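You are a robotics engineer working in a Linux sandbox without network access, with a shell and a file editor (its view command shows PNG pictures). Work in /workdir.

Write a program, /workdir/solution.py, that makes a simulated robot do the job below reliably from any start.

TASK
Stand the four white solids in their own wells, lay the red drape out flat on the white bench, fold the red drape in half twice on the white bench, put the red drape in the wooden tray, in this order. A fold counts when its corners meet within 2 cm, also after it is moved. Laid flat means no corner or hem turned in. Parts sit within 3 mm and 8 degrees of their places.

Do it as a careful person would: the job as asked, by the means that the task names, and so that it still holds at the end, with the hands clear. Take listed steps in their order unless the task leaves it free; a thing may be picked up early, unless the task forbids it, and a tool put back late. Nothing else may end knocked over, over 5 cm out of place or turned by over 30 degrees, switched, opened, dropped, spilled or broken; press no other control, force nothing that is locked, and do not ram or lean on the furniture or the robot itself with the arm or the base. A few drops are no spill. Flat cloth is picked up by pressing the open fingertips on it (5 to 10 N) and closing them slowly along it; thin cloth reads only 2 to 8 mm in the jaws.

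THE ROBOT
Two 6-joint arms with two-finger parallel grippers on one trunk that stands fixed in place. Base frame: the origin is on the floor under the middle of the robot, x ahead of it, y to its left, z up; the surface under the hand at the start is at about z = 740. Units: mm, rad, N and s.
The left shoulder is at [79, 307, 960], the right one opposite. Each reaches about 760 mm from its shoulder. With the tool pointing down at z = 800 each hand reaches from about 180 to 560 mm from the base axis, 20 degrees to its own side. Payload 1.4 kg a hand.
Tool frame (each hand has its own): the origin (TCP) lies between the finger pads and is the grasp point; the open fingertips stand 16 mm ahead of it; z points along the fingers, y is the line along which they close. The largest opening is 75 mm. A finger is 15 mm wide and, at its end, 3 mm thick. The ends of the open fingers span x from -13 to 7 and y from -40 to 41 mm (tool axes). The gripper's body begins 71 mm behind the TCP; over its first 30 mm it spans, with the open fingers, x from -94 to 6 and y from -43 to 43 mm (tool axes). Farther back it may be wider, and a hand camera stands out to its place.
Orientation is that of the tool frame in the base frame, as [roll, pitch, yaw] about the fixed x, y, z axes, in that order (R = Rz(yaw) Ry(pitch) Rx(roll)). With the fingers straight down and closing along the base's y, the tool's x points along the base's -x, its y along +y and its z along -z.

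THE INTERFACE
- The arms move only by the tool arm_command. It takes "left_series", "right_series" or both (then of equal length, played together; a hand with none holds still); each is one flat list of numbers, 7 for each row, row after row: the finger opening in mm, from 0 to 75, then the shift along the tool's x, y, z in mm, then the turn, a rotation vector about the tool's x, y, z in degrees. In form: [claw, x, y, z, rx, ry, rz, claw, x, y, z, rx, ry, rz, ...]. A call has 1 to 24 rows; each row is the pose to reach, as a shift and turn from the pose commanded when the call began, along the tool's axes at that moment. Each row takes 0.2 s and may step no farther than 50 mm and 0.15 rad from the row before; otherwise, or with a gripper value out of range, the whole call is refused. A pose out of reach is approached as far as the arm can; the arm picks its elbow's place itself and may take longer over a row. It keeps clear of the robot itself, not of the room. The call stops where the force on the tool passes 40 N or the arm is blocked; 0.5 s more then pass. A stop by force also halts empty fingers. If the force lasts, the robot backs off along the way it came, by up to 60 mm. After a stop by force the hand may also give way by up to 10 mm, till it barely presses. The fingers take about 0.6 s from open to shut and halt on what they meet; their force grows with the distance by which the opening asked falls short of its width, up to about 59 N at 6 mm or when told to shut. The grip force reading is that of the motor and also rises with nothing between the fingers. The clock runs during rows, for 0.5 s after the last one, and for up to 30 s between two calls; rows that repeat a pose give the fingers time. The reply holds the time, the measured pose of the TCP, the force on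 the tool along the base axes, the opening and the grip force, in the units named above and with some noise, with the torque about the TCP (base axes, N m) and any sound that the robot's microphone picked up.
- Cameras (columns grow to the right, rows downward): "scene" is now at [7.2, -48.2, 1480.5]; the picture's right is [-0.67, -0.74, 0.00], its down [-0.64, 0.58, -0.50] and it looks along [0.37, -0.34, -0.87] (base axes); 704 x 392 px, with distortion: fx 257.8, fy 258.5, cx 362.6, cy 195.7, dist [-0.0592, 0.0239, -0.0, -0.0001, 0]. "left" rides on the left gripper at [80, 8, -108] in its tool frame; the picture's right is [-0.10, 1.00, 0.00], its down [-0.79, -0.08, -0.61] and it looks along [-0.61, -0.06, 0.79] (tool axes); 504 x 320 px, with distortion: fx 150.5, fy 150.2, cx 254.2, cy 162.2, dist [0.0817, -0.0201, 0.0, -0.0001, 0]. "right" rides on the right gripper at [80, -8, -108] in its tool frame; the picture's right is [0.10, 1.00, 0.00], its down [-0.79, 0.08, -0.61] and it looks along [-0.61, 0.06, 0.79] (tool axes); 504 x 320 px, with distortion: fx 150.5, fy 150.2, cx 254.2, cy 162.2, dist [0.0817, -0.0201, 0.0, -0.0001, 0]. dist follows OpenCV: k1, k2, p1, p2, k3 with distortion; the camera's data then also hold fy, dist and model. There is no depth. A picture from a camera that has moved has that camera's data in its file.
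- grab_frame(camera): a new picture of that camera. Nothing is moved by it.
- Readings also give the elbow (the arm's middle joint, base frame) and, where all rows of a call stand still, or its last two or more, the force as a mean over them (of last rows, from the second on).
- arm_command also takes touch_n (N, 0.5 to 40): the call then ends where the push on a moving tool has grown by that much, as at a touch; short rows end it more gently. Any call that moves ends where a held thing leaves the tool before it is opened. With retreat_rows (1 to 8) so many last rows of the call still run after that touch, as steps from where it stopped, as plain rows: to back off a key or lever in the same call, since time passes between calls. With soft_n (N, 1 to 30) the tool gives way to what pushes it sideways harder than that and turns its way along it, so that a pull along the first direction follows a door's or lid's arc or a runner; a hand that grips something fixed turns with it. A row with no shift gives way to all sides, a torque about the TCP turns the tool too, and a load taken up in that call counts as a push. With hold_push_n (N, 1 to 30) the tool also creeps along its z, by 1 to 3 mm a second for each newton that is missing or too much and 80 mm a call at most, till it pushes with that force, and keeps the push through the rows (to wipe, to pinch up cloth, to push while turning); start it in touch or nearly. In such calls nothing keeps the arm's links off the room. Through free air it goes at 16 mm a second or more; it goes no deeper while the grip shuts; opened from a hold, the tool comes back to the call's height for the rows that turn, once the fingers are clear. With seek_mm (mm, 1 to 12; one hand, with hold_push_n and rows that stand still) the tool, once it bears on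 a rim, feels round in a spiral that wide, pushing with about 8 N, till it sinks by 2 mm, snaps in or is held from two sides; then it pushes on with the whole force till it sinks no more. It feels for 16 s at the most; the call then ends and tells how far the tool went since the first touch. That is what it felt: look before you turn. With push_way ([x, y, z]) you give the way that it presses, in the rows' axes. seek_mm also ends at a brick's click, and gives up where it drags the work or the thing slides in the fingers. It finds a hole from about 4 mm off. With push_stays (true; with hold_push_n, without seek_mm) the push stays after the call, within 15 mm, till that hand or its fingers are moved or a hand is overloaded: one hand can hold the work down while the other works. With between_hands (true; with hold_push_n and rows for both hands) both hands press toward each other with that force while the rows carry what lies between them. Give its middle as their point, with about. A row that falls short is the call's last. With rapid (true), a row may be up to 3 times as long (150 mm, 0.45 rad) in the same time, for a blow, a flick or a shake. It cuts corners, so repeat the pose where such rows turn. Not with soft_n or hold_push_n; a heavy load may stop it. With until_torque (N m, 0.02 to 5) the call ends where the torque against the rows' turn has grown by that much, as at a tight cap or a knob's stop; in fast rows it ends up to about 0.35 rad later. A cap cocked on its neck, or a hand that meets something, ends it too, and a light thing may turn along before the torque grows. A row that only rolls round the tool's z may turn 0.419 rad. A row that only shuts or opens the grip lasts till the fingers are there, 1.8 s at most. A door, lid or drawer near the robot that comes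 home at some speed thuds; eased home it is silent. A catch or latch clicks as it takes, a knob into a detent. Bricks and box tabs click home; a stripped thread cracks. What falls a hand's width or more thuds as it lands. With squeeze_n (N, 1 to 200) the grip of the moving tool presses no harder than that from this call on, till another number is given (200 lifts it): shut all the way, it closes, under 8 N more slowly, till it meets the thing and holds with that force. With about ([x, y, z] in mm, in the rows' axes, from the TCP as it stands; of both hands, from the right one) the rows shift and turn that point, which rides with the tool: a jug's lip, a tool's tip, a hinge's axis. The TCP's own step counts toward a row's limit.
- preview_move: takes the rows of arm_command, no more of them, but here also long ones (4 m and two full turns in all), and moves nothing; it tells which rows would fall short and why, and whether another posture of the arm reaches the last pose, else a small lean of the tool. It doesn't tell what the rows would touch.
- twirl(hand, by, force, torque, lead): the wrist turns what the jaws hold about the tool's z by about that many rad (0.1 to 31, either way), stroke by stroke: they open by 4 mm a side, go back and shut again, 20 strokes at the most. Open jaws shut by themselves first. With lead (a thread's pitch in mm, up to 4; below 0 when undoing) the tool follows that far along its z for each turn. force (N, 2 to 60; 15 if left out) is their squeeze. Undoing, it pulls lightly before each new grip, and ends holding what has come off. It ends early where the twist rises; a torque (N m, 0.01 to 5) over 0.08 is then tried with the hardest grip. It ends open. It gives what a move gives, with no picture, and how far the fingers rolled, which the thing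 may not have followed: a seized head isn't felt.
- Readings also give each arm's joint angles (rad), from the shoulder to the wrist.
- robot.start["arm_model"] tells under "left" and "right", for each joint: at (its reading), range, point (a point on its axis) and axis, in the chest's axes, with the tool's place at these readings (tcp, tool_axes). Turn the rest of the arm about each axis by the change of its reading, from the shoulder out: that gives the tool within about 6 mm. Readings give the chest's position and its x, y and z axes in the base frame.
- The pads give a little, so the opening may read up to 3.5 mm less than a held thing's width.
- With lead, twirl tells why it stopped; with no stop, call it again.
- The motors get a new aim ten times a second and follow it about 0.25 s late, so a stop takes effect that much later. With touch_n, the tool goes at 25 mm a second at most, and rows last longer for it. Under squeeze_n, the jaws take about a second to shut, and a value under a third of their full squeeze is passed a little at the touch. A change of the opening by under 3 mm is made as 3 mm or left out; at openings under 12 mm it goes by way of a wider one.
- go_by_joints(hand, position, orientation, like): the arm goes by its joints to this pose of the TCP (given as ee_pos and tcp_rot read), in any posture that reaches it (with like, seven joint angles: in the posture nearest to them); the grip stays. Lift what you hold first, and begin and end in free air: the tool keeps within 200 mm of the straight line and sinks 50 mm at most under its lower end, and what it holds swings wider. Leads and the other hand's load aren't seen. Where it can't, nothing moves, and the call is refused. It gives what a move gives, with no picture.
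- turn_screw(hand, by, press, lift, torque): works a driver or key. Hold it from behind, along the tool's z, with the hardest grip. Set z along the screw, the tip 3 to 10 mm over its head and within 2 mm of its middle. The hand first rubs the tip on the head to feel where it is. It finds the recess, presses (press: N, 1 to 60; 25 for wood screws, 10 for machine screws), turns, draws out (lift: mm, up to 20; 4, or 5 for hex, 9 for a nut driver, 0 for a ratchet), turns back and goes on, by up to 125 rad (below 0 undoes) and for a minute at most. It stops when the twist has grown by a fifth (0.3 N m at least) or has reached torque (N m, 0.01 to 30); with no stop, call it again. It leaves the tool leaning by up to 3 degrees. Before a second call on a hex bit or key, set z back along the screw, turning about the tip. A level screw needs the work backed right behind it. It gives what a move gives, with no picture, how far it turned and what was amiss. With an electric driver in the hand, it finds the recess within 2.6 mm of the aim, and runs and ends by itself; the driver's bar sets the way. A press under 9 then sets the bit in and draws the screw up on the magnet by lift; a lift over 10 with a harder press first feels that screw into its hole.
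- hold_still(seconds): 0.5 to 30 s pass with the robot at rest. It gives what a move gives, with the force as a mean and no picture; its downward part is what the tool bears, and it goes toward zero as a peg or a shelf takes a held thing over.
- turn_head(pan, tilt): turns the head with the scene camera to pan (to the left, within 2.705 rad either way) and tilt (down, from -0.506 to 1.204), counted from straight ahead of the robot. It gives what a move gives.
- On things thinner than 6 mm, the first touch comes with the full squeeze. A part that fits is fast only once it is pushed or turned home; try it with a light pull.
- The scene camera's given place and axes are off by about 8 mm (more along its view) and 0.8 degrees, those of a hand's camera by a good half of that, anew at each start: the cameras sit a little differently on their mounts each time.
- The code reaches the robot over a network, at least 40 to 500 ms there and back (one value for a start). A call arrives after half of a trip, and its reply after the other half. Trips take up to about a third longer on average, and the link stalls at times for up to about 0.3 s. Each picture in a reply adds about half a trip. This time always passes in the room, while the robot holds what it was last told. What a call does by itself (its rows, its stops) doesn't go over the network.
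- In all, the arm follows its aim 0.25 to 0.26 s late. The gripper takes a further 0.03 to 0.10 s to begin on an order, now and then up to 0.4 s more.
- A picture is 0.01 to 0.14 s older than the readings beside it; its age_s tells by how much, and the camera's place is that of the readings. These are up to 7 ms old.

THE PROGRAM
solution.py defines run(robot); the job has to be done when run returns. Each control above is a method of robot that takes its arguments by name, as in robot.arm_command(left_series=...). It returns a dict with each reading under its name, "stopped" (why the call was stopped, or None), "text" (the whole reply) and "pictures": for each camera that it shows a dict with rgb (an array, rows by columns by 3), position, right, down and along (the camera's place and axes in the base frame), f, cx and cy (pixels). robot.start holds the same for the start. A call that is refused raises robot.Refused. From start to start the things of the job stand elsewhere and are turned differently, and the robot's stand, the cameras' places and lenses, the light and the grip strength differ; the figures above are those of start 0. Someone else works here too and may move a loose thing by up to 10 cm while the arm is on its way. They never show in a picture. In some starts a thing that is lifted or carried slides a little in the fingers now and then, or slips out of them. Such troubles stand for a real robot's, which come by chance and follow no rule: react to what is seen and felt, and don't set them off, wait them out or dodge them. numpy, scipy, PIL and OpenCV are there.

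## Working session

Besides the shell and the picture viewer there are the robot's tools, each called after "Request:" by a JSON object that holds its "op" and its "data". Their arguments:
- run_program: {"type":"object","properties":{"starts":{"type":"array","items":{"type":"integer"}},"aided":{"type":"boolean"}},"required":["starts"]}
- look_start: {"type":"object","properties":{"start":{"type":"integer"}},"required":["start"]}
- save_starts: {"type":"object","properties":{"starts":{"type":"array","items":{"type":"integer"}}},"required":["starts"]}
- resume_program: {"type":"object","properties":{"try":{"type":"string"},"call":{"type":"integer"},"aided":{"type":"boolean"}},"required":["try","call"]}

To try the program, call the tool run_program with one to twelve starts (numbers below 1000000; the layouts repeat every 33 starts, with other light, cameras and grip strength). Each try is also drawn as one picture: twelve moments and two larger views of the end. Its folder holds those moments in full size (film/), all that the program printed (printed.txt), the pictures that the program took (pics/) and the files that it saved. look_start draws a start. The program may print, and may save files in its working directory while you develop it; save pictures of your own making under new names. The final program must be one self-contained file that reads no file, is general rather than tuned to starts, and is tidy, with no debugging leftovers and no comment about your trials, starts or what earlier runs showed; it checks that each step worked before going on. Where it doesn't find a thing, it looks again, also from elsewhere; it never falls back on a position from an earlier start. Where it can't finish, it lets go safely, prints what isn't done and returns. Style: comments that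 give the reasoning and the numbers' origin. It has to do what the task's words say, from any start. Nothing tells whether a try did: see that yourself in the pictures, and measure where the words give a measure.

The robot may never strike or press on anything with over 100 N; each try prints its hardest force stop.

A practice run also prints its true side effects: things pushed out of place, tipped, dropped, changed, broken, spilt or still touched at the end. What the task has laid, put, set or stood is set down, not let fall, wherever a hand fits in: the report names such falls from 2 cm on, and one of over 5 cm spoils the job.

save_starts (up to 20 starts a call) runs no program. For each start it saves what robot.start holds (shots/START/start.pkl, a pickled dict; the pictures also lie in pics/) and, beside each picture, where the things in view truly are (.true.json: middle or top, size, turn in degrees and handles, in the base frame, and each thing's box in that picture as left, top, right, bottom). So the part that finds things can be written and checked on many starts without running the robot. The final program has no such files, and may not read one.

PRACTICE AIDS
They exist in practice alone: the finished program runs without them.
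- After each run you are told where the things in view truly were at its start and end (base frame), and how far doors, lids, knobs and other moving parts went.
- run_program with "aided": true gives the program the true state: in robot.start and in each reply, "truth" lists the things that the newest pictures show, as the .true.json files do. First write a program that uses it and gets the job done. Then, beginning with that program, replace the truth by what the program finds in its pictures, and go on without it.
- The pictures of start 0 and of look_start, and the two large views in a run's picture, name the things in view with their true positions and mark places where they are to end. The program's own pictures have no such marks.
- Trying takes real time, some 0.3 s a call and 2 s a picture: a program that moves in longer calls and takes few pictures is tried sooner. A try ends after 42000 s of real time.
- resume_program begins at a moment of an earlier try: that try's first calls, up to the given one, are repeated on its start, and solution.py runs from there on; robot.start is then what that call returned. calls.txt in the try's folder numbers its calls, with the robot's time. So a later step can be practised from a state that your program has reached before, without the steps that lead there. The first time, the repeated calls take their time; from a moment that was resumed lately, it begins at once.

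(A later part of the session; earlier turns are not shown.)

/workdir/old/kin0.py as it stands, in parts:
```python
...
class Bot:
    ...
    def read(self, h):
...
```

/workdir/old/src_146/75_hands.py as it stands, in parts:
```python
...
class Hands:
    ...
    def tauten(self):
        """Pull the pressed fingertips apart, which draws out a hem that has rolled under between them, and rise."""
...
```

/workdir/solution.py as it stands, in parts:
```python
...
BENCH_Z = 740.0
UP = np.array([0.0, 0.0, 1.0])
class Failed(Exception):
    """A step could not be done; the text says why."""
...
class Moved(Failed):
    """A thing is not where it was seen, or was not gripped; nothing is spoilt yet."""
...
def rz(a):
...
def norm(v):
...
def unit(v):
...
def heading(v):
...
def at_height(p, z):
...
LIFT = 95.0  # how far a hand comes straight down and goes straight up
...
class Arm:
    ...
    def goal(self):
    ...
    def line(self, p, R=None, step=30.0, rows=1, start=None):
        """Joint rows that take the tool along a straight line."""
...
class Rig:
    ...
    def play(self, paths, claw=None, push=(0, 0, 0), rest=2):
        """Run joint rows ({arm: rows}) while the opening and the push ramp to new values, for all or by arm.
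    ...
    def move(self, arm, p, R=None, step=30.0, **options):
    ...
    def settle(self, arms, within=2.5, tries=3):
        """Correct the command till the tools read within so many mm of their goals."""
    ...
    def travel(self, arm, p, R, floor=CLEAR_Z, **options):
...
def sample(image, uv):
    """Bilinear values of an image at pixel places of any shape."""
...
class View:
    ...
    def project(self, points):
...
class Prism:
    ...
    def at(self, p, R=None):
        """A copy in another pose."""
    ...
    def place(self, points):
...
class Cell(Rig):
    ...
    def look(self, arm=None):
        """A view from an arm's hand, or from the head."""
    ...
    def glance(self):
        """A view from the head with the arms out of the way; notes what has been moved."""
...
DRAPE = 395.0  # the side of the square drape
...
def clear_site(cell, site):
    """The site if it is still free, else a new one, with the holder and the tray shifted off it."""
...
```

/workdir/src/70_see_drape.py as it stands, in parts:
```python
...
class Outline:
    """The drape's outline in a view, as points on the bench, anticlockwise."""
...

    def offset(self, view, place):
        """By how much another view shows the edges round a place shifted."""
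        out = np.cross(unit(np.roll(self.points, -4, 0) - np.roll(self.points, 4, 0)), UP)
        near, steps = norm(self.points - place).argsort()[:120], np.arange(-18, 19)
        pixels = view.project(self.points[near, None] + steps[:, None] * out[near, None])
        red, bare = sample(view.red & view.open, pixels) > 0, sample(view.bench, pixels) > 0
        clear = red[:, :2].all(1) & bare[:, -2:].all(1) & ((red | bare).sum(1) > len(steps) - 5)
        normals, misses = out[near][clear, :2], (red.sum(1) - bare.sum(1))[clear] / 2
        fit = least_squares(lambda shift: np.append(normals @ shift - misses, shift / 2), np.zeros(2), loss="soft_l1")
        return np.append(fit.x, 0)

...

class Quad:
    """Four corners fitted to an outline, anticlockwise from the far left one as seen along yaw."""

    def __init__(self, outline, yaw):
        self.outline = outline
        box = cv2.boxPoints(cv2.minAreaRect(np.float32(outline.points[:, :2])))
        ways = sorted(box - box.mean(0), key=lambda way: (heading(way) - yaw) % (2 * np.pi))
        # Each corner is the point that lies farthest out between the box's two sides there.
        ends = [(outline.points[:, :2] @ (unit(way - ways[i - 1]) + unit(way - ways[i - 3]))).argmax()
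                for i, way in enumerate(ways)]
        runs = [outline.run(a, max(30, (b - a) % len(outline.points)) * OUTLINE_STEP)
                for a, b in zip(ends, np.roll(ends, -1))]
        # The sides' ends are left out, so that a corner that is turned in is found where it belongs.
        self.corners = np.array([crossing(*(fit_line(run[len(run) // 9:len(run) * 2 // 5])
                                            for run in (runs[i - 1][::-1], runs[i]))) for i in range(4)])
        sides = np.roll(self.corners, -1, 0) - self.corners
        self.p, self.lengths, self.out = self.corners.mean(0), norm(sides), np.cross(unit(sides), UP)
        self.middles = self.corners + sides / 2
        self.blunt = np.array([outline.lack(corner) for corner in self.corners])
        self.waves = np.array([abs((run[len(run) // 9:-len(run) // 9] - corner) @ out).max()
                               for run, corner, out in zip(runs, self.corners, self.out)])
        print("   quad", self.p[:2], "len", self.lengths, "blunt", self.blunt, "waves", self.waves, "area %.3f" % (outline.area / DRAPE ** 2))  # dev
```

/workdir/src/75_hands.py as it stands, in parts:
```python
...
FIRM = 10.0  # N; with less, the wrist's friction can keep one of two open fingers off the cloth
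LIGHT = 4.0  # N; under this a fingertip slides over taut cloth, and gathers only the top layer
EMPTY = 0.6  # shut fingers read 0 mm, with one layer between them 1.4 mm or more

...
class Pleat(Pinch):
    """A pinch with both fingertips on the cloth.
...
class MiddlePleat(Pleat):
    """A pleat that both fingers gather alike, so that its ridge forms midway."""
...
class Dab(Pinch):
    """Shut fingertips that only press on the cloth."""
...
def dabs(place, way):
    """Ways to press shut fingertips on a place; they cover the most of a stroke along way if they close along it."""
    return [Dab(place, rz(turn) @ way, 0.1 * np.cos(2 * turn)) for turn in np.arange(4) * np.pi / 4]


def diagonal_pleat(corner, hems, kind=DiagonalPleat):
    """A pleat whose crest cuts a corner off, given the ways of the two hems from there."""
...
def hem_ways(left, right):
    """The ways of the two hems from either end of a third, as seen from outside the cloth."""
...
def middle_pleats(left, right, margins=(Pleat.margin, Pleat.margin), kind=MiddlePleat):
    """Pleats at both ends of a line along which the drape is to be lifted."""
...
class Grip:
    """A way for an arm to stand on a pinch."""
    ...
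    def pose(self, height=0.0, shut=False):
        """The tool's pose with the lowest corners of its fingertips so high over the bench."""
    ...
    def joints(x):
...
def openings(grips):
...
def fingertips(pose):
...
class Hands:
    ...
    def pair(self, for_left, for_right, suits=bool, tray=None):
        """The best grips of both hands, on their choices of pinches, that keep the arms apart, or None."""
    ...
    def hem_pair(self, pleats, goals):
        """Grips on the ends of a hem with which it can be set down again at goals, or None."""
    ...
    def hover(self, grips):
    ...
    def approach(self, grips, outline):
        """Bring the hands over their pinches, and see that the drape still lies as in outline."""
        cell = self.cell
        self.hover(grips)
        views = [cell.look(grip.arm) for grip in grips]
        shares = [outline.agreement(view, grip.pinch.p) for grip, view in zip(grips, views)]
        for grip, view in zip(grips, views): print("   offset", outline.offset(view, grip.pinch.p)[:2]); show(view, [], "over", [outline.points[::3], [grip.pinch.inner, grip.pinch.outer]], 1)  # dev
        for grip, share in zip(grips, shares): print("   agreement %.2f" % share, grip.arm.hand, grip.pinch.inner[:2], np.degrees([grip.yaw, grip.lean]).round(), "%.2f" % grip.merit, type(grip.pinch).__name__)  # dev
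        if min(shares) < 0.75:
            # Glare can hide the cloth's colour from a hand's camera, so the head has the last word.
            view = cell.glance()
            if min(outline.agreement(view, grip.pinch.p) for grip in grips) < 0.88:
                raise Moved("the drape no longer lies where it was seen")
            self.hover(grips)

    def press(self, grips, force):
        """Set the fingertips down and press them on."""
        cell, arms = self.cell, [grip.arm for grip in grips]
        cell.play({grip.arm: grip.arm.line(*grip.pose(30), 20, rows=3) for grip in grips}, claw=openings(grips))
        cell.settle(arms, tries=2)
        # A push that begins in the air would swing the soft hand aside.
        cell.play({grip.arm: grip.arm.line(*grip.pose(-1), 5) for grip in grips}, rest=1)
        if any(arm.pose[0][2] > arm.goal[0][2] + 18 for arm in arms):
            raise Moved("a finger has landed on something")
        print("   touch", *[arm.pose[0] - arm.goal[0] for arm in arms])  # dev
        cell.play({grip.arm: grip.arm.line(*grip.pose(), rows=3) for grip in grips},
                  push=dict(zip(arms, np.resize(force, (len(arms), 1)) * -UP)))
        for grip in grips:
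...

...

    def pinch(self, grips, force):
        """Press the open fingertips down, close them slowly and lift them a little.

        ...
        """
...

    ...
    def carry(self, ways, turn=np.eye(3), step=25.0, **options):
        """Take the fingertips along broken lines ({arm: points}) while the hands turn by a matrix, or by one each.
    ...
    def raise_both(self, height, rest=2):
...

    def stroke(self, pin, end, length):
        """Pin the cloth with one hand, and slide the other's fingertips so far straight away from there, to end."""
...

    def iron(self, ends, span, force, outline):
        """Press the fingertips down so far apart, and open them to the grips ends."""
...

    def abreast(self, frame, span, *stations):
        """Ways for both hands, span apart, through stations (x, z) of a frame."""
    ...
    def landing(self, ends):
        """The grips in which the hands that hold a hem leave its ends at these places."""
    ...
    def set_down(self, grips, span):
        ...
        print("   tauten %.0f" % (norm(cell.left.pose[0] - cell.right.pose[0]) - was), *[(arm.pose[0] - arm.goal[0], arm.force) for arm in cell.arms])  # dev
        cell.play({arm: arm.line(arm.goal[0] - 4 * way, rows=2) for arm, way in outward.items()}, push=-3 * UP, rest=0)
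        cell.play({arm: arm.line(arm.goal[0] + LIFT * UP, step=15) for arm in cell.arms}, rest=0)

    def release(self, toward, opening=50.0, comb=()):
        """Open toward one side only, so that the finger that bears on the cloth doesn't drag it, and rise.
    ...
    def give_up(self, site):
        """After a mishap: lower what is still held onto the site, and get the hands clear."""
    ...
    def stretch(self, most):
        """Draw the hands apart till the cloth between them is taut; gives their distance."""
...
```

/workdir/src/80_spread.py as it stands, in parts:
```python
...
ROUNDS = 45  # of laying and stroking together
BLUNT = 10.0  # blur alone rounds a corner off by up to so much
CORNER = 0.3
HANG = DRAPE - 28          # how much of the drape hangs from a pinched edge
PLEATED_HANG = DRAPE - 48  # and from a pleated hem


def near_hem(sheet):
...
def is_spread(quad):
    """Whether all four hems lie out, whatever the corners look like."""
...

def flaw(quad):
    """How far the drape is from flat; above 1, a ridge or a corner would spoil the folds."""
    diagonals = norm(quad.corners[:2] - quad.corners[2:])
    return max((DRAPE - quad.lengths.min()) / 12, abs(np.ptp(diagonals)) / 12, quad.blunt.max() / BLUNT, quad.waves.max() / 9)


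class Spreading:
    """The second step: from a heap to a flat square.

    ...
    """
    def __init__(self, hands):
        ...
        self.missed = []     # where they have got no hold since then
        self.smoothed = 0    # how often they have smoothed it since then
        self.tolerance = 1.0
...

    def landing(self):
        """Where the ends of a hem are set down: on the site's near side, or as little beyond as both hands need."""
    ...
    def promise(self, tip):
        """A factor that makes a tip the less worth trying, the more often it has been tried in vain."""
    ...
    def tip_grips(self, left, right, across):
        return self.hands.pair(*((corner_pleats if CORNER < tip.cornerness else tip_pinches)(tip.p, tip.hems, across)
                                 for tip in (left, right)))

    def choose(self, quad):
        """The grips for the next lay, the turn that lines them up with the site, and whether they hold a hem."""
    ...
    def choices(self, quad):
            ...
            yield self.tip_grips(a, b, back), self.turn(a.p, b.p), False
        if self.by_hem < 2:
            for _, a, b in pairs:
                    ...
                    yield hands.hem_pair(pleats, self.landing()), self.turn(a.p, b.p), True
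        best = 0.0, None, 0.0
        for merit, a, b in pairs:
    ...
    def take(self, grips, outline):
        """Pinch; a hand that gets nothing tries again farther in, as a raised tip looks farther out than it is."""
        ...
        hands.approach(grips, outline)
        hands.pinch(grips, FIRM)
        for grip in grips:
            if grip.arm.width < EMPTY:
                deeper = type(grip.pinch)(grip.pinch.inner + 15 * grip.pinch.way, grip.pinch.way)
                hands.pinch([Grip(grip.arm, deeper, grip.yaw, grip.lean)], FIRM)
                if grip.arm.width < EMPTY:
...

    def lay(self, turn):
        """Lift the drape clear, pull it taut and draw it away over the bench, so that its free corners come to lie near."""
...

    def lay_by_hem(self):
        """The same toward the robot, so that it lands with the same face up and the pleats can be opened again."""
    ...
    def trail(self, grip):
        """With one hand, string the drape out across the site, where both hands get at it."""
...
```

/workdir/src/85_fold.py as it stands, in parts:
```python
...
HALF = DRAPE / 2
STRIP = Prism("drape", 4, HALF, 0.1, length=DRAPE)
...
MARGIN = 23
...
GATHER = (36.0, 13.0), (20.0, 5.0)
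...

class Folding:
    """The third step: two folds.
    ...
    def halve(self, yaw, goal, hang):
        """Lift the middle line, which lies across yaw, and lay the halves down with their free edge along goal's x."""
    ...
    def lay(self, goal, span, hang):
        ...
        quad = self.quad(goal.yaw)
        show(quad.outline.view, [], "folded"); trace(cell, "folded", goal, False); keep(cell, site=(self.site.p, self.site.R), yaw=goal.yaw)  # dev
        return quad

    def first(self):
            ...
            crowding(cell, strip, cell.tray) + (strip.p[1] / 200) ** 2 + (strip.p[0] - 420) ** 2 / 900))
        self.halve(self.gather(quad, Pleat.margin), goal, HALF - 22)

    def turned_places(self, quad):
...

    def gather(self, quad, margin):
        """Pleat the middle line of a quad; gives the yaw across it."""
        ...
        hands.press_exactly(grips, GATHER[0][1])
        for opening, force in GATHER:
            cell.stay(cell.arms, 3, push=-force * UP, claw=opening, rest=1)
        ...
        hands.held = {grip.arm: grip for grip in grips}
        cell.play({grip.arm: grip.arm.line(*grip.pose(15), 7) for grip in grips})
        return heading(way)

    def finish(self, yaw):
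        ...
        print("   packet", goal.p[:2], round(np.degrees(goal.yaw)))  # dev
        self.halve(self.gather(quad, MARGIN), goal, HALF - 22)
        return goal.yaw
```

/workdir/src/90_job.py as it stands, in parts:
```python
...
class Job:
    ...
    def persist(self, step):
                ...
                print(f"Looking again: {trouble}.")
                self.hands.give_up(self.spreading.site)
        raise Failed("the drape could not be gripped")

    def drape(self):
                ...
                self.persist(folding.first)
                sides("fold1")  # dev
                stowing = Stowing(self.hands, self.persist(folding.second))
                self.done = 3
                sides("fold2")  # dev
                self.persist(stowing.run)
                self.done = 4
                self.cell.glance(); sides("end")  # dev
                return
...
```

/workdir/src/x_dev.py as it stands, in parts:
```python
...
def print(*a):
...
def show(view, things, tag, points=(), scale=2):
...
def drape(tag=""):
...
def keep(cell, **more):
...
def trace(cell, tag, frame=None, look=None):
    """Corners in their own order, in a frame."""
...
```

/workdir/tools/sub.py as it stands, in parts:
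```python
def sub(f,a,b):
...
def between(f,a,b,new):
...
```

```bash
cd /workdir; cat > /tmp/e.py <<'E'
exec(open('/workdir/tools/sub.py').read())
H='75_hands.py'; S='80_spread.py'; F='85_fold.py'; D='70_see_drape.py'; J='90_job.py'
sub(H,'''LIGHT = 4.0  # N; under this a fingertip slides over taut cloth, and gathers only the top layer
''','''LIGHT = 4.0  # N; this gathers only the top layer
''')
sub(H,'''    """Ways to press shut fingertips on a place; they cover the most of a stroke along way if they close along it."""
    return [Dab(place, rz(turn) @ way, 0.1 * np.cos(2 * turn)) for turn in np.arange(4) * np.pi / 4]
''','''    """Ways to press shut fingertips on a place."""
    return [Dab(place, rz(turn) @ way) for turn in np.arange(4) * np.pi / 4]
''')
between(H,'    def press(self, grips, force):','    def pinch(self','''    def press(self, grips, force, within=np.inf):
        """Set the fingertips down, within so many mm along the line on which they close, and press them on.

        Under the push the cloth goes along with them, so it is the first touch that counts.
        """
        cell, arms = self.cell, [grip.arm for grip in grips]
        cell.play({grip.arm: grip.arm.line(*grip.pose(30), 20, rows=3) for grip in grips}, claw=openings(grips))
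        cell.settle(arms, tries=2)
        # A push that begins in the air would swing the soft hand aside.
        cell.play({grip.arm: grip.arm.line(*grip.pose(-1), 5) for grip in grips}, rest=1)
        if any(arm.pose[0][2] > arm.goal[0][2] + 18 for arm in arms):
            raise Moved("a finger has landed on something")
        print("   touch", *[arm.pose[0] - arm.goal[0] for arm in arms])  # dev
        for _ in range(4):
            misses = {grip: (grip.pinch.p - fingertips(grip.arm.pose)) @ grip.pinch.way for grip in grips}
            if within < 99: print("   misses", np.array(list(misses.values())))  # dev
            aims = {grip.arm: grip.arm.goal[0] + 0.7 * miss * grip.pinch.way
                    for grip, miss in misses.items() if abs(miss) > within}
            if not aims:
                break
            cell.play({arm: arm.line(arm.goal[0] + 8 * UP, rows=2) + [arm.joints(aim + 20 * UP, arm.goal[1])] * 2
                       for arm, aim in aims.items()}, rest=0)
            cell.play({arm: arm.line(aim, step=5) for arm, aim in aims.items()}, rest=1)
        cell.play({arm: arm.line(arm.goal[0] + UP, rows=3) for arm in arms}, push=-force * UP)
        for grip in grips:
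            self.bearing[grip.arm], self.tilt[grip.arm] = grip.R, np.zeros(3)

''')
between(H,'    def stroke(self, pin','    def iron(self','''    def tauten(self, left, right):
        """Press on two places along one thread and pull them apart. Across the threads, a pull would ruck the cloth up."""
        cell, along = self.cell, unit(left - right)
        grips, outward = self.pair(dabs(left, along), dabs(right, along)), dict(zip(cell.arms, (along, -along)))
        if grips:
            self.hover(grips)
            self.press(grips, 6.0)
            was = self.span  # dev
            cell.play({arm: arm.line(arm.goal[0] + 12 * way, rows=5) for arm, way in outward.items()},
                      push={arm: 6.0 * (0.5 * way - UP) for arm, way in outward.items()})
            print("   pulled %.0f" % (self.span - was), *[(arm.pose[0] - arm.goal[0]) for arm in cell.arms])  # dev
            self.ease_off(outward)

    def ease_off(self, outward):
        """End a pull ({arm: its way}) and rise; hands that rose while pulling would snatch the cloth along."""
        self.cell.play({arm: arm.line(arm.goal[0] - 4 * way, rows=2) for arm, way in outward.items()}, push=-3 * UP, rest=0)
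        self.cell.play({arm: arm.line(arm.goal[0] + LIFT * UP, step=15) for arm in outward}, rest=0)

''')
sub(H,'''        cell.play({arm: arm.line(arm.goal[0] - 4 * way, rows=2) for arm, way in outward.items()}, push=-3 * UP, rest=0)
        cell.play({arm: arm.line(arm.goal[0] + LIFT * UP, step=15) for arm in cell.arms}, rest=0)

    def release''','''        self.ease_off(outward)

    def release''')

# ---- seeing
between(D,'    def offset(self, view, place):','class Quad:','''    def edge(self, place, out, along):
        """How far beyond a place the edge lies that faces out, over the 50 mm that follow along it; or None."""
        normals = np.cross(unit(np.roll(self.points, -4, 0) - np.roll(self.points, 4, 0)), UP)
        bare = sample(self.view.bench, self.view.project(self.points + 8 * normals)) > 0  # not a hand
        beyond, aside = (self.points - place) @ out, (self.points - place) @ along
        beyond = beyond[bare & (normals @ out > 0.85) & (abs(beyond) < 30) & (abs(aside - 25) < 25)]
        return np.median(beyond) if len(beyond) > 5 else None


''')
sub(H,'''print("   offset", outline.offset(view, grip.pinch.p)[:2]); show(view, [], "over", ''','''show(view, [], "over" + grip.arm.hand[0], ''')

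# ---- spreading
between(S,'def flaw(quad):','class Spreading','''def flaw(quad):
    """How far the drape is from flat; above 1, a ridge or a corner would spoil the folds."""
    diagonals = norm(quad.corners[:2] - quad.corners[2:])
    return max((DRAPE - quad.lengths.min()) / 15, np.ptp(diagonals) / 18, quad.blunt.max() / BLUNT, quad.waves.max() / 10)


''')
between(S,'        self.smoothed = 0 ','    def landing(self):','''        self.folded = False  # whether folds that went wrong are to be undone

    def run(self):
        cell, hands, tolerance = self.cell, self.hands, 1.0
        for _ in range(ROUNDS):
            view, site = cell.glance(), self.site
            self.site = clear_site(cell, site)
            quad = Quad(Outline(view if self.site is site else cell.glance()), self.site.yaw)
            drape("spread"); keep(cell, site=(self.site.p, self.site.R), by_hem=self.by_hem); show(quad.outline.view, [], "spread", [quad.outline.points])  # dev
            self.folded &= quad.outline.area < 0.6 * DRAPE ** 2
            try:
                if is_spread(quad):
                    print("   flaw %.2f" % flaw(quad), norm(quad.corners[:2] - quad.corners[2:])); sides("spread")  # dev
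                    if flaw(quad) < tolerance:
                        return self.tauten_hems(quad)
                    # The head's camera may see it a little small, however well it lies.
                    tolerance = min(1.5, tolerance + 0.12)
                if _ == ROUNDS - 1: break  # dev
                grips, turn, by_hem = self.choose(quad)
                self.missed += [grip.pinch.inner for grip in grips]
                self.take(grips, quad.outline)
                self.by_hem = by_hem * (self.by_hem + 1)
                if by_hem:
                    self.lay_by_hem()
                elif len(grips) == 2:
                    self.lay(turn, HANG - DEEP * isinstance(grips[0].pinch, MiddlePleat))
                else:
                    self.trail(*grips)
                self.missed = []
                self.last_held = [at_height(fingertips(grip.arm.goal), BENCH_Z) for grip in grips] * (len(grips) == 2)
            except Failed as trouble:
                print(f"Taking the drape anew: {trouble}.")
                hands.give_up(self.site)
        raise Failed("the drape would not lie flat")

    def tauten_hems(self, quad):
        """Pull the wrinkles out of the two hems that the first fold lays on each other."""
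        for side, ends in (3, [0, 3]), (1, [1, 2]):
            if quad.lengths[side] < DRAPE - 3:
                self.hands.tauten(*(corner - 22 * (quad.out[side] + quad.out[other])
                                    for corner, other in zip(quad.corners[ends], (0, 2))))

''')
between(S,'        if self.by_hem < 2:','        best = 0.0, None','''        if is_spread(quad) and len(self.missed) < 4:
            near = quad.corners[1:3]
            if self.by_hem < 3 and quad.blunt.max() < BLUNT:
                tips = near + np.maximum(quad.blunt[1:3, None], 0) * unit(quad.p - near)
                yield hands.hem_pair([diagonal_pleat(*end) for end in zip(tips, hem_ways(*near))], self.landing()), self.turn(*near), True
            # The bench only brushes out the corners that are turned under, so the drape is laid on its other face.
            yield hands.pair(*zip(middle_pleats(*near + DEEP * unit(quad.corners[[0, 3]] - near)))), self.turn(*near), False
        if self.by_hem < 2 and not self.folded:
            for _, a, b in pairs:
                lack, (worse, better) = abs(norm(b.p - a.p) - DRAPE + 8), sorted((a.cornerness, b.cornerness))
                if self.promise(a) * (max(15 * worse, better) if lack < 25 else worse) > CORNER and lack < 130:
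                    pleats = [diagonal_pleat(tip.p, hems if lack < 25 else tip.hems)
                              for tip, hems in zip((a, b), hem_ways(a.p, b.p))]
                    yield hands.hem_pair(pleats, self.landing()), self.turn(a.p, b.p), True
''')
sub(S,'''        hands.pinch(grips, FIRM)
''','''        force = LIGHT if self.folded else FIRM
        hands.pinch(grips, force)
''')
sub(S,'grip.yaw, grip.lean)], FIRM)','grip.yaw, grip.lean)], force + 2)')
sub(S,'''        return self.hands.pair(*((corner_pleats if CORNER < tip.cornerness else tip_pinches)(tip.p, tip.hems, across)
                                 for tip in (left, right)))''','''        return self.hands.pair(*((corner_pleats if CORNER < tip.cornerness or self.folded else tip_pinches)(
            tip.p, tip.hems, across) for tip in (left, right)))''')
between(S,'    def lay(self, turn):','    def lay_by_hem','''    def lay(self, turn, hang):
        """Lift the drape clear, pull it taut and draw it away over the bench, so that its free corners come to lie near."""
        cell, hands, site = self.cell, self.hands, self.site
        hands.raise_both(120, rest=0)
        hands.carry(hands.abreast(site, hands.span, (-40, hang + 45)), rz(turn), step=35)
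        span = hands.stretch(560)
        hands.carry(hands.abreast(site, span, (-190, hang + 22)), rest=4)
        hands.carry(hands.abreast(site, min(span, DRAPE), (-130, hang - 20), (115, 45), (130, 25)), step=28)
        hands.release(site.R[:, 0])

''')
sub(S,'''PLEATED_HANG = DRAPE - 48  # and from a pleated hem
''','''PLEATED_HANG = DRAPE - 48  # and from a pleated hem
DEEP = 120.0  # so much cloth beyond a grip weighs enough to open its crease in the next lay
''')

# ---- folding
between(F,'    def gather(self, quad, margin):','        for opening, force in GATHER:','''    def off_middle(self, quad, pleats):
        """How far along their way the true middle of each side lies from the pleats on it.

        The head's camera is some 3 mm off, so the hands go and look at both ends, nearly straight down.
        """
        hands, way, sides = self.hands, pleats[0].way, quad.lengths[::2]
        inward, ends = np.outer((1, -1), unit(pleats[1].p - pleats[0].p)), []
        for out in way, -way:
            stations = ([[MiddlePleat(pleat.inner + far * out, way)] for pleat in pleats] for far in (130, 90, 45, 0))
            hands.hover(next(filter(None, (hands.pair(*station) for station in stations))))
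            views = [self.cell.look(arm) for arm in self.cell.arms]
            for view in views: show(view, [], "end" + view.camera.name[0], [[p.inner for p in pleats]], 1)  # dev
            ends.append([Outline(view).edge(pleat.p + side / 2 * out - 8 * along, out, along)
                         for view, pleat, side, along in zip(views, pleats, sides, inward)])
        if None in ends[0] + ends[1]:
            raise Moved("the drape no longer lies where it was seen")
        print("   ends", np.array(ends).T.ravel(), "lengths", sides + np.sum(ends, 0), "off", np.subtract(*ends) / 2)  # dev
        return np.subtract(*ends) / 2

    def gather(self, quad, margin):
        """Pleat the middle line of a quad; gives the yaw across it."""
        cell, hands = self.cell, self.hands
        pleats = middle_pleats(*quad.middles[::2], (Pleat.margin, margin))
        grips, way = hands.pair(*zip(pleats)), pleats[0].way
        if not grips:
            raise Failed("the middle of the drape is out of reach")
        trace(cell, "before", STRIP.at(at_height(quad.p, BENCH_Z), rz(heading(way))), False)  # dev
        # The cloth kinks every 17 mm, and the ridge only forms at the middle kink if the fingers stand within 6 mm of it.
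        grips = [Grip(grip.arm, MiddlePleat(grip.pinch.inner + off * way, way), grip.yaw, grip.lean)
                 for grip, off in zip(grips, self.off_middle(quad, pleats))]
        hands.approach(grips, quad.outline)
        hands.press(grips, GATHER[0][1], within=1.6)
        trace(cell, "pressed", look=False)  # dev
''')
sub(F,'''        cell.play({grip.arm: grip.arm.line(*grip.pose(15), 7) for grip in grips})
        return heading(way)''','''        cell.play({arm: arm.line(arm.goal[0] + 14 * UP, step=7) for arm in cell.arms})
        return heading(way)''')
sub(F,'''        self.halve(self.gather(quad, Pleat.margin), goal, HALF - 22)
''','''        check_fold(self.halve(self.gather(quad, Pleat.margin), goal, HALF - 22), DRAPE)
''')
sub(F,'''        self.halve(self.gather(quad, MARGIN), goal, HALF - 22)
''','''        check_fold(self.halve(self.gather(quad, MARGIN), goal, HALF - 22), HALF)
''')
sub(F,'''class Folding:''','''def check_fold(quad, width):
    """Layers that don't cover each other show as an outline that is too large, or not square."""
    sides("fold1" if width > HALF else "fold2")  # dev
    excess = abs(quad.lengths - [HALF - 2, width - 1, HALF - 2, width - 1])
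    if max(excess.max(), quad.blunt.max(), quad.waves.max()) > 14:
        raise Failed("the corners of the fold do not meet")


class Folding:''')
sub(F,'''        show(quad.outline.view, [], "folded"); trace(cell, "folded", goal, False); keep(cell, site=(self.site.p, self.site.R), yaw=goal.yaw)  # dev
''','''        show(quad.outline.view, [], "folded"); trace(cell, "folded", goal, False); keep(cell, site=(self.site.p, self.site.R), yaw=goal.yaw)  # dev
        if quad.lengths.max() < 260: close_up(hands, quad)  # dev
''')
sub(J,'''                sides("fold1")  # dev
''','')
sub(J,'''                sides("fold2")  # dev
''','')
sub(J,'''self.cell.glance(); sides("end")  # dev''','''quad = stowing.quad(stowing.yaw); sides("end"); trace(self.cell, "end", look=False); close_up(self.hands, quad)  # dev''')
sub(J,'''                self.hands.give_up(self.spreading.site)
        raise Failed("the drape did not''','''                self.hands.give_up(self.spreading.site)
                self.spreading.folded, self.spreading.by_hem = True, 0
        raise Failed("the drape did not''')
open('/workdir/src/x_dev.py','a').write('''def close_up(hands, quad):
    """Pictures of the packet's far right corner."""
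    cell = hands.cell; spot = quad.corners[3] - 25 * (quad.out[2] + quad.out[3])
    grips = hands.grips(cell.right, dabs(spot, quad.out[3]))
    if grips:
        g = max(grips, key=lambda g: g.R[:, 0] @ unit(quad.corners[3] - quad.p) + g.merit)
        cell.travel(g.arm, *g.pose(LIFT), claw=75.0, rest=0); cell.move(g.arm, *g.pose(22), step=20, rest=3)
        show(cell.look(g.arm), [], "close", [quad.corners]); cell.move(g.arm, *g.pose(LIFT), rest=0)
''')
E
python3 /tmp/e.py; grep -n "press_exactly\|find_end\|\.bare(\|siegel\|\.offset(" src/*.py; echo 'run="147_start0",call=170,do="s12",x="ROUNDS=2;LIMIT=900"' > /tmp/variants; tools/b.sh x_dev.py x_job.py; python3 -m pyflakes solution.py 2>/dev/null | head
```

```text
src/00_head.py:11:from scipy.stats import siegelslopes
3224 lines
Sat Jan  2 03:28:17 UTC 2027
```

```bash
cd /workdir; cat /tmp/variants; wc -l src/*.py; cat tools/b.sh; cat tools/l.sh
```

```text
run="147_start0",call=170,do="s12",x="ROUNDS=2;LIMIT=900"
    79 src/00_head.py
   124 src/10_kin.py
   312 src/20_motion.py
   150 src/30_view.py
   189 src/35_body.py
   117 src/40_calib.py
   164 src/45_find_solids.py
   289 src/50_cell.py
   314 src/60_solids.py
    91 src/65_room.py
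   133 src/70_see_drape.py
   524 src/75_hands.py
   214 src/80_spread.py
   169 src/85_fold.py
   114 src/88_stow.py
    82 src/90_job.py
   108 src/x_dev.py
     8 src/x_drape.py
     7 src/x_full.py
    19 src/x_job.py
     6 src/x_run.py
  3213 total
#!/bin/bash
# b.sh [extra files]: concatenates src/NN_*.py and the extras into solution.py
cd /workdir; python3 - "$@" <<'P'
import sys,glob
fs=sorted(glob.glob('src/[0-9]*.py'))+['src/'+a for a in sys.argv[1:]]
s='\n\n\n'.join(open(f).read().strip('\n') for f in fs)+'\n'
if len(sys.argv)==1: s=''.join(l for l in s.splitlines(True) if not l.rstrip().endswith('# dev'))
compile(s,'solution.py','exec');open('solution.py','w').write(s);print(len(s.splitlines()),'lines')
P
date
#!/bin/bash
# l.sh N [pattern]: compact log lines of a run
cd /workdir; for d in runs/${1}_*; do echo "== $d"; grep -E "${2:-^T |RESULT|quad|flaw|stroked|misses|stretch|Error|anew|again|^  !|^real}" $d/log.txt | sed 's/\. / /g; s/\.\]/]/g; s/  */ /g; s/array//g; s/\[ /[/g; s/ \]/]/g; s/RESULT/R/' | cut -c1-175; done; date
```

Request:
{"op": "resume_program", "data": {"try": "147_start0", "call": 170, "aided": true}}

```text
start 0: the program ran to its end; ended at 506 s after 31 calls; force stops 0; side effects: drape tray was pushed out of place; picture: runs/149_start0/film.png
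truly, at the start (base frame, mm): wooden holder middle [661.0, -84.0, 752.0], turned -14.0 degrees; white cube middle [446.0, 107.0, 770.0], turned -65.0 degrees; white cylinder middle [517.0, 72.0, 783.0], turned -159.0 degrees; white six-sided prism middle [587.0, 165.0, 779.0], turned -21.0 degrees; white ball middle [507.0, 202.0, 774.0], turned -136.0 degrees; red drape middle [317.0, -185.0, 758.0], its own corners [[366.0, -192.0, 741.0], [332.0, -60.0, 741.0], [288.0, -206.0, 748.0], [332.0, -317.0, 741.0]], 23% lying open; white bench top [450.0, -252.0, 740.0], turned 45.0 degrees; parts board middle [504.0, 144.0, 747.0], turned -136.0 degrees; wooden tray middle [86.0, -474.0, 754.0], turned -145.0 degrees
truly, at the end (base frame, mm): wooden holder middle [690.0, -8.0, 752.0], turned -15.0 degrees; white cube middle [446.0, 107.0, 770.0], turned -65.0 degrees; white cylinder middle [517.0, 72.0, 783.0], turned -159.0 degrees; white six-sided prism middle [587.0, 165.0, 779.0], turned -21.0 degrees; white ball middle [507.0, 202.0, 774.0], turned -136.0 degrees; red drape middle [398.0, -300.0, 743.0], its own corners [[585.0, -102.0, 741.0], [226.0, -101.0, 752.0], [216.0, -493.0, 749.0], [584.0, -496.0, 741.0]], 92% lying open; white bench top [450.0, -252.0, 740.0], turned 45.0 degrees; wooden tray middle [-13.0, -433.0, 754.0], turned -136.0 degrees
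```

```bash
cd /workdir; cat runs/149_start0/log.txt | cut -c1-220 | tail -60; cat src/90_job.py src/x_job.py src/x_dev.py
```

```text
VARIANT run="147_start0",call=170,do="s12",x="ROUNDS=2;LIMIT=900"
   refind holder 0.88 vs truth [1.3 0.2 2.1] tilt 0/0
   refind tray 0.76 vs truth [-7.2 -3.7  2. ] tilt 0/0
   quad [ 407.7 -293.6] len [376.9 390.1 376.5 388.3] blunt [4.7 4.5 8.7 0.8] waves [4.2 5.7 3.2 6.3] area 0.952
DRAPE spread [[593, -91, 741], [222, -100, 742], [227, -491, 741], [600, -485, 741]] open 0.96 top 756.0 call 171 real 2
   flaw 1.24 [546.2 537. ]
RESULT spread 542 z [1. 2. 1. 1.] top 16.0 open 0.96 call 171 real 2
   agreement 0.96 left [ 284.1 -165. ] [ 45. -10.] 0.38 DiagonalPleat
   agreement 1.00 right [ 285.4 -423.9] [-45. -10.] 0.44 DiagonalPleat
   touch [-1.6  1.   6.1] [-4.5  3.5  0.6]
   pressed left [-1.3  2.7  3. ] [-0.6 -0.8 10.1]
   pressed right [-3.2  2.6 -1.7] [-1.5 -1.2  6.8]
   shut left [-6.3  2.2  3.1] [-5.2  6.   9.8]
   shut right [-5.5  3.5 -1.2] [-5.   1.7  7.4]
   widths [1.9, 1.9] call 183
   lack 0.01 [  7. -30. -14. -14. -27. -21.]
   stretch 288 273
   run up 310 room -65
   run up 290 room -51
   run up 270 room -37
   run up 250 room -23
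   run up 230 room -8
   lack 0.02 [  6. -57.  11. -19. -15. -43.]
T hang x 230,217,203,190 y 186,127,-141,-185 z 43,322,331,48 top 383 tip 209,135,364 w1.9 tip 209,-131,375 w1.9 
T set x 315,27,29,323 y 204,155,-165,-189 z 1,1,10,1 top 31 tip 39,126,5 w1.9 tip 31,-127,0 w1.9 
T opened x 302,-58,-65,303 y 189,186,-198,-204 z 1,2,9,1 top 24 tip -22,148,9 w58.1 tip -25,-149,3 w57.4 
   tauten 14 (array([-1.4,  1.5,  5.8]), array([ 1.4, -6.1,  8.2])) (array([-3.9, -5.1,  0.2]), array([-2. ,  5.4, 10.9]))
   refind holder 0.88 vs truth [1.4 0.2 2.1] tilt 0/0
   refind tray 0.78 vs truth [-7.  -3.8  2. ] tilt 0/0
   quad [ 401.4 -297.8] len [365.1 385.5 363.2 387.8] blunt [4.3 8.  0.  1.1] waves [10.1  2.2  8.6  6. ] area 0.910
DRAPE spread [[585, -102, 741], [226, -101, 752], [216, -493, 749], [584, -496, 741]] open 0.92 top 764.0 call 201 real 241
   flaw 2.12 [530.8 531.5]
RESULT spread 538 z [ 1. 12.  9.  1.] top 24.0 open 0.92 call 201 real 241
Traceback (most recent call last):
  File "solution.py", line 3134, in run
    try: main(Spy(robot))
         ~~~~^^^^^^^^^^^^
  File "solution.py", line 3216, in main
    if "s" in v["do"]: job.spreading.run()
                       ~~~~~~~~~~~~~~~~~^^
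  File "solution.py", line 2582, in run
    raise Failed("the drape would not lie flat")
<run_path>.Failed: the drape would not lie flat

real 241 cpu 3
# -------------------------------------------------------------------- the job

STEPS = ["stand the solids in their wells", "lay the drape out flat", "fold the drape twice",
         "put the drape in the tray"]
ATTEMPTS = 3


class Job:
    """The steps in their order, each begun again when it goes wrong."""

    def __init__(self, robot):
        self.cell = Cell(robot)
        self.hands = Hands(self.cell)
        self.seating, self.spreading = Seating(self.cell), Spreading(self.hands)
        self.done = 0  # how many of the steps

    def persist(self, step):
        """Run a step, and again as long as it fails before it has disturbed the drape."""
        for _ in range(3):
            try:
                return step()
            except Moved as trouble:
                print(f"Looking again: {trouble}.")
                self.hands.give_up(self.spreading.site)
        raise Failed("the drape could not be gripped")

    def drape(self):
        for _ in range(ATTEMPTS):
            self.done = 1
            self.spreading.run()
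            try:
                self.done, folding = 2, Folding(self.hands, self.spreading.site)
                sides("flat")  # dev
                self.persist(folding.first)
                stowing = Stowing(self.hands, self.persist(folding.second))
                self.done = 3
                self.persist(stowing.run)
                self.done = 4
                quad = stowing.quad(stowing.yaw); sides("end"); trace(self.cell, "end", look=False); close_up(self.hands, quad)  # dev
                return
            except Failed as trouble:
                print(f"Laying the drape out again: {trouble}.")
                self.hands.give_up(self.spreading.site)
                self.spreading.folded, self.spreading.by_hem = True, 0
        raise Failed("the drape did not come out right in any attempt")

    def work(self):
        self.cell.survey()
        self.seating.run()
        print("SEATED call", SPY[0].calls, "real %.0f" % (time.time() - T0)); keep(self.cell)  # dev
        self.drape()

    def free_hands(self):
        """After a step has been given up: let go of what is still held, and stand clear."""
        if any(arm.claw == 0 for arm in self.cell.arms):
            self.hands.give_up(self.spreading.site)
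        self.cell.park(self.cell.arms)

    def put_back(self, thing):
        """Slide the tray or the holder back to where it stood."""
        cell, home = self.cell, self.cell.homes.get(thing and thing.name)
        if home:
            cell.glance()
            if norm(thing.p - home.p) > 30 or abs(wrap(thing.yaw - home.yaw)) > 0.3:
                cell.shift(thing, home)
                if thing is cell.holder and self.done:
                    self.seating.finish()

    def run(self):
        cell = self.cell
        for part in (self.work, self.free_hands, lambda: self.put_back(cell.tray),
                     lambda: self.put_back(cell.holder), self.free_hands):
            try:
                part()
            except (Failed, cell.robot.Refused) as trouble:
                print(f"Giving this up: {trouble}.")
                print(traceback.format_exc())  # dev
        print("Not done: " + "; ".join(STEPS[self.done:]) + "." if self.done < len(STEPS) else "All steps are done.")


def run(robot):
    Job(robot).run()


def main(robot):
    v = variant(); exec(v.get("x", ""), globals())
    c, more = restore(robot, v["run"], v["call"]); unseated(c)
    job = Job.__new__(Job); job.cell = c; job.hands = Hands(c); job.spreading = Spreading(job.hands); job.spreading.site = SHEET.at(*more["site"])
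    job.spreading.by_hem = more.get("by_hem", 0)
    if "site" in v: job.spreading.site.p[:2] = v["site"]
    f = Folding(job.hands, job.spreading.site); spine = more.get("yaw", 0)
    if "e" in v["do"]: h = job.hands; L, R = c.arms; globals().update(locals()); exec(open("/tmp/exp.py").read(), globals())
    if "s" in v["do"]: job.spreading.run()
    if "1" in v["do"]: job.persist(f.first)
    if "2" in v["do"]: spine = job.persist(f.second)
    if "f" in v["do"]: spine = f.finish(more["yaw"])
    if "l" in v["do"]:
        for a, (b, t) in zip(c.arms, more["hands"]): job.hands.bearing[a], job.hands.tilt[a], job.hands.held[a] = b, t, None
        f.lay(STRIP.at(*more["goal"]), more["span"], HALF - 22)
    if "t" in v["do"]: job.persist(Stowing(job.hands, spine).run)
    if "b" in v["do"]: job.put_back(c.tray); trace(c, "back", c.tray, False)
import os, pickle, time, traceback
np.set_printoptions(precision=1, suppress=True, linewidth=170)
T0, LIMIT = time.time(), 3300
_log = open("log.txt", "w")
_texts = open("texts.txt", "w")
def print(*a):
    _log.write(" ".join(map(str, a)).replace(".0,", ",").replace(".0]", "]") + "\n"); _log.flush()
TRUTH, SPY = {}, []
START = int(os.getcwd().split("start")[-1].split("_")[0]) if "start" in os.getcwd() else -1
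def show(view, things, tag, points=(), scale=2):
    im = cv2.resize(np.clip(view.colour[..., ::-1] * 215, 0, 255).astype(np.uint8), None, fx=scale, fy=scale, interpolation=cv2.INTER_CUBIC)
    sets = [t.place(t.edges(view.p)[0]) for t in things if t] + [np.reshape(p, (-1, 3)) for p in points]
    for P, col in zip(sets, itertools.cycle([(0, 255, 0), (255, 0, 0), (0, 255, 255), (255, 0, 255), (255, 255, 0)])):
        for u in view.project(P):
            if abs(u).max() < 5000: cv2.circle(im, tuple(int(round(16 * ((x + .5) * scale - .5))) for x in u), 16 if len(P) > 8 else 40, col, -1, cv2.LINE_AA, 4)
    name = "dbg_%03d_%s" % (SPY[0].calls, tag); cv2.imwrite(name + ".jpg", im)
    v = copy.copy(view); v.evidence = {}; v.colour = v.colour.astype(np.float16); v.grey = None
    pickle.dump(dict(view={k: x for k, x in v.__dict__.items() if k != "camera"}, things=[(t.name, t.p, t.R) for t in things if t], points=points, truth=dict(TRUTH)), open(name + ".pkl", "wb"))
def miss(solid):
    t = next((t for n, t in TRUTH.items() if n.endswith(solid.name) and "centre" in t), None)
    return t and "vs truth %s tilt %.0f/%d" % (solid.p - t["centre"], np.degrees(np.arccos(min(1, solid.R[2, 2]))), t["tilt"])
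class Spy:
    """Counts calls and keeps the truth."""
    def __init__(self, robot):
        self._r = robot; self.start = robot.start; self.Refused = robot.Refused; self.calls = 0; self.truth = TRUTH; SPY.append(self); self._see(robot.start)
    def _see(self, r):
        self.truth.update({t["name"]: t for t in r.get("truth") or []})
    def __getattr__(self, name):
        f = getattr(self._r, name)
        def call(**kw):
            if time.time() - T0 > LIMIT: raise TimeoutError("dev limit")
            self.calls += 1; r = f(**kw); self._see(r)
            _texts.write("%d %s %r\n" % (self.calls, name, {k: v for k, v in r.items() if k in ("text", "stopped")})); _texts.flush()
            return r
        return call
def run(robot):
    try: main(Spy(robot))
    except Exception: print(traceback.format_exc())
    print("real %.0f cpu %.0f" % (time.time() - T0, time.process_time()))
def drape(tag=""):
    d = TRUTH.get("red drape")
    if d: print("DRAPE", tag, d["own_corners"], "open", d["lies_open"], "top", d["top_z"], "call", SPY[0].calls, "real %.0f" % (time.time() - T0))
def keep(cell, **more):
    g = cell.first_glance, cell.robot, cell.reply; cell.first_glance = cell.robot = cell.reply = None
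    def plain(o):
        if isinstance(o, (Arm, Camera, Prism)): return {k: v for k, v in o.__dict__.items() if k != "arm"}
    pickle.dump(dict(arms=[plain(a) for a in cell.arms], cams=[plain(c) for c in cell.cameras.values()], things={k: plain(getattr(cell, k)) for k in ("holder", "tray", "board", "bench")},
                     solids={k: (s.p, s.R) for k, s in cell.solids.items()}, seated=cell.seated, homes={k: (s.p, s.R) for k, s in cell.homes.items()}, more=more), open("keep_%03d.pkl" % SPY[0].calls, "wb"))
    cell.first_glance, cell.robot, cell.reply = g
def restore(robot, run, call):
    d = pickle.load(open("/workdir/runs/%s/keep_%03d.pkl" % (run, call), "rb")); robot.calls = call
    robot.start = dict(pickle.load(open("/workdir/shots/0/start.pkl", "rb")), **{k: v for k, v in robot.start.items() if k != "pictures"})
    c = Cell(robot)
    for o, s in zip(c.arms + list(c.cameras.values()), d["arms"] + d["cams"]): o.__dict__.update(s)
    for k, s in d["things"].items(): o = copy.copy(HOLDER); o.__dict__.update(s); setattr(c, k, o)
    shapes = {s.name: s for s in SOLIDS + [HOLDER, TRAY]}
    c.solids = {k: shapes[k].at(*v) for k, v in d["solids"].items()}; c.homes = {k: shapes[k].at(*v) for k, v in d["homes"].items()}; c.seated = d["seated"]
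    return c, d["more"]
def own(): return np.array(TRUTH["red drape"]["own_corners"], float) * [1, 1, 0] + BENCH_Z * UP
def variant():
    v = open("/tmp/variants").read().split("\n"); open("/tmp/variants", "w").write("\n".join(v[1:])); print("VARIANT", v[0]); return eval("dict(%s)" % v[0])
def tips(cell): print("     tips", *[fingertips(a.pose) for a in cell.arms if a.claw == 0], [a.width for a in cell.arms if a.claw == 0])
def is_corner(p): return "red drape" in TRUTH and "".join(str(i) for i, d in enumerate(norm(own() - p)) if d < 25)
def gaps(n, R):
    """Where the corners lie from the lowest one, in axes R (x toward the free hems)."""
    if "red drape" not in TRUTH: return
    o = np.array(TRUTH["red drape"]["own_corners"], float) @ R
    if n == 1:
        o = o[np.argsort(-o[:, 1])]; pairs = [p[np.argsort(p[:, 2])] for p in (o[:2], o[2:])]
        print("GAPS1", *[(p[1] - p[0]).round() for p in pairs], "worst %.0f" % max(norm(p[1] - p[0]) for p in pairs))
    else:
        o = o[np.argsort(o[:, 2])]; print("GAPS%d" % n, *(o[1:] - o[0]).round(), "worst %.0f xy %.0f" % (cdist(o, o).max(), cdist(o[:, :2], o[:, :2]).max()))
def inframe(cell, f):
    if "red drape" in TRUTH: print("   FRAME corners", *((np.array(TRUTH["red drape"]["own_corners"]) - f.p) @ f.R).round(), "tips", *[((fingertips(a.pose) - f.p) @ f.R).round() for a in cell.arms if a.claw == 0])
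def layers(spine):
    if "red drape" in TRUTH:
        o = np.array(TRUTH["red drape"]["own_corners"], float) @ rz(heading(-spine))
        print("GAPS3", *(o - o.mean(0)).round(), "worst %.0f" % cdist(o, o).max())
FRAME = []
def trace(cell, tag, frame=None, look=None):
    """Corners in their own order, in a frame."""
    if frame is not None: FRAME[:] = [frame]
    if "red drape" not in TRUTH: return
    f = FRAME[0]
    if look is not False: show(cell.look(*([look] if look else [])), [], tag)
    o = (np.array(TRUTH["red drape"]["own_corners"], float) - f.p) @ f.R
    s = lambda v: ",".join("%d" % round(x) for x in v)
    print("T", tag, "x", s(o[:, 0]), "y", s(o[:, 1]), "z", s(o[:, 2]), "top %d" % (TRUTH["red drape"]["top_z"] - 740), *["tip %s w%.1f" % (s((fingertips(a.pose) - f.p) @ f.R), a.width) for a in cell.arms if a.pose[0][2] < 800 or a.claw == 0],
          "WORST %d" % cdist(o, o).max() if cdist(o, o).max() < 100 else "")
def sides(tag):
    if "red drape" not in TRUTH: return
    d = TRUTH["red drape"]; o = np.array(d["own_corners"], float); s = norm(o - np.roll(o, -1, 0))
    v = np.append(s, norm(o[:2] - o[2:])).round() if "flat" in tag else np.sort(s)[:2].round() if tag == "fold1" else round(cdist(o, o).max())
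    print("RESULT", tag, v, "z", o[:, 2] - 740, "top", d["top_z"] - 740, "open", d["lies_open"], "call", SPY[0].calls, "real %.0f" % (time.time() - T0))
def unseated(cell):
    """Practice without the first step: the solids on the board are obstacles."""
    if not cell.seated:
        for s in SOLIDS:
            t = next((t for n, t in TRUTH.items() if n.endswith(s.name) and "centre" in t), None)
            if t: cell.solids[s.name] = s.at(np.array(t["centre"], float))
def close_up(hands, quad):
    """Pictures of the packet's far right corner."""
    cell = hands.cell; spot = quad.corners[3] - 25 * (quad.out[2] + quad.out[3])
    grips = hands.grips(cell.right, dabs(spot, quad.out[3]))
    if grips:
        g = max(grips, key=lambda g: g.R[:, 0] @ unit(quad.corners[3] - quad.p) + g.merit)
        cell.travel(g.arm, *g.pose(LIFT), claw=75.0, rest=0); cell.move(g.arm, *g.pose(22), step=20, rest=3)
        show(cell.look(g.arm), [], "close", [quad.corners]); cell.move(g.arm, *g.pose(LIFT), rest=0)
```

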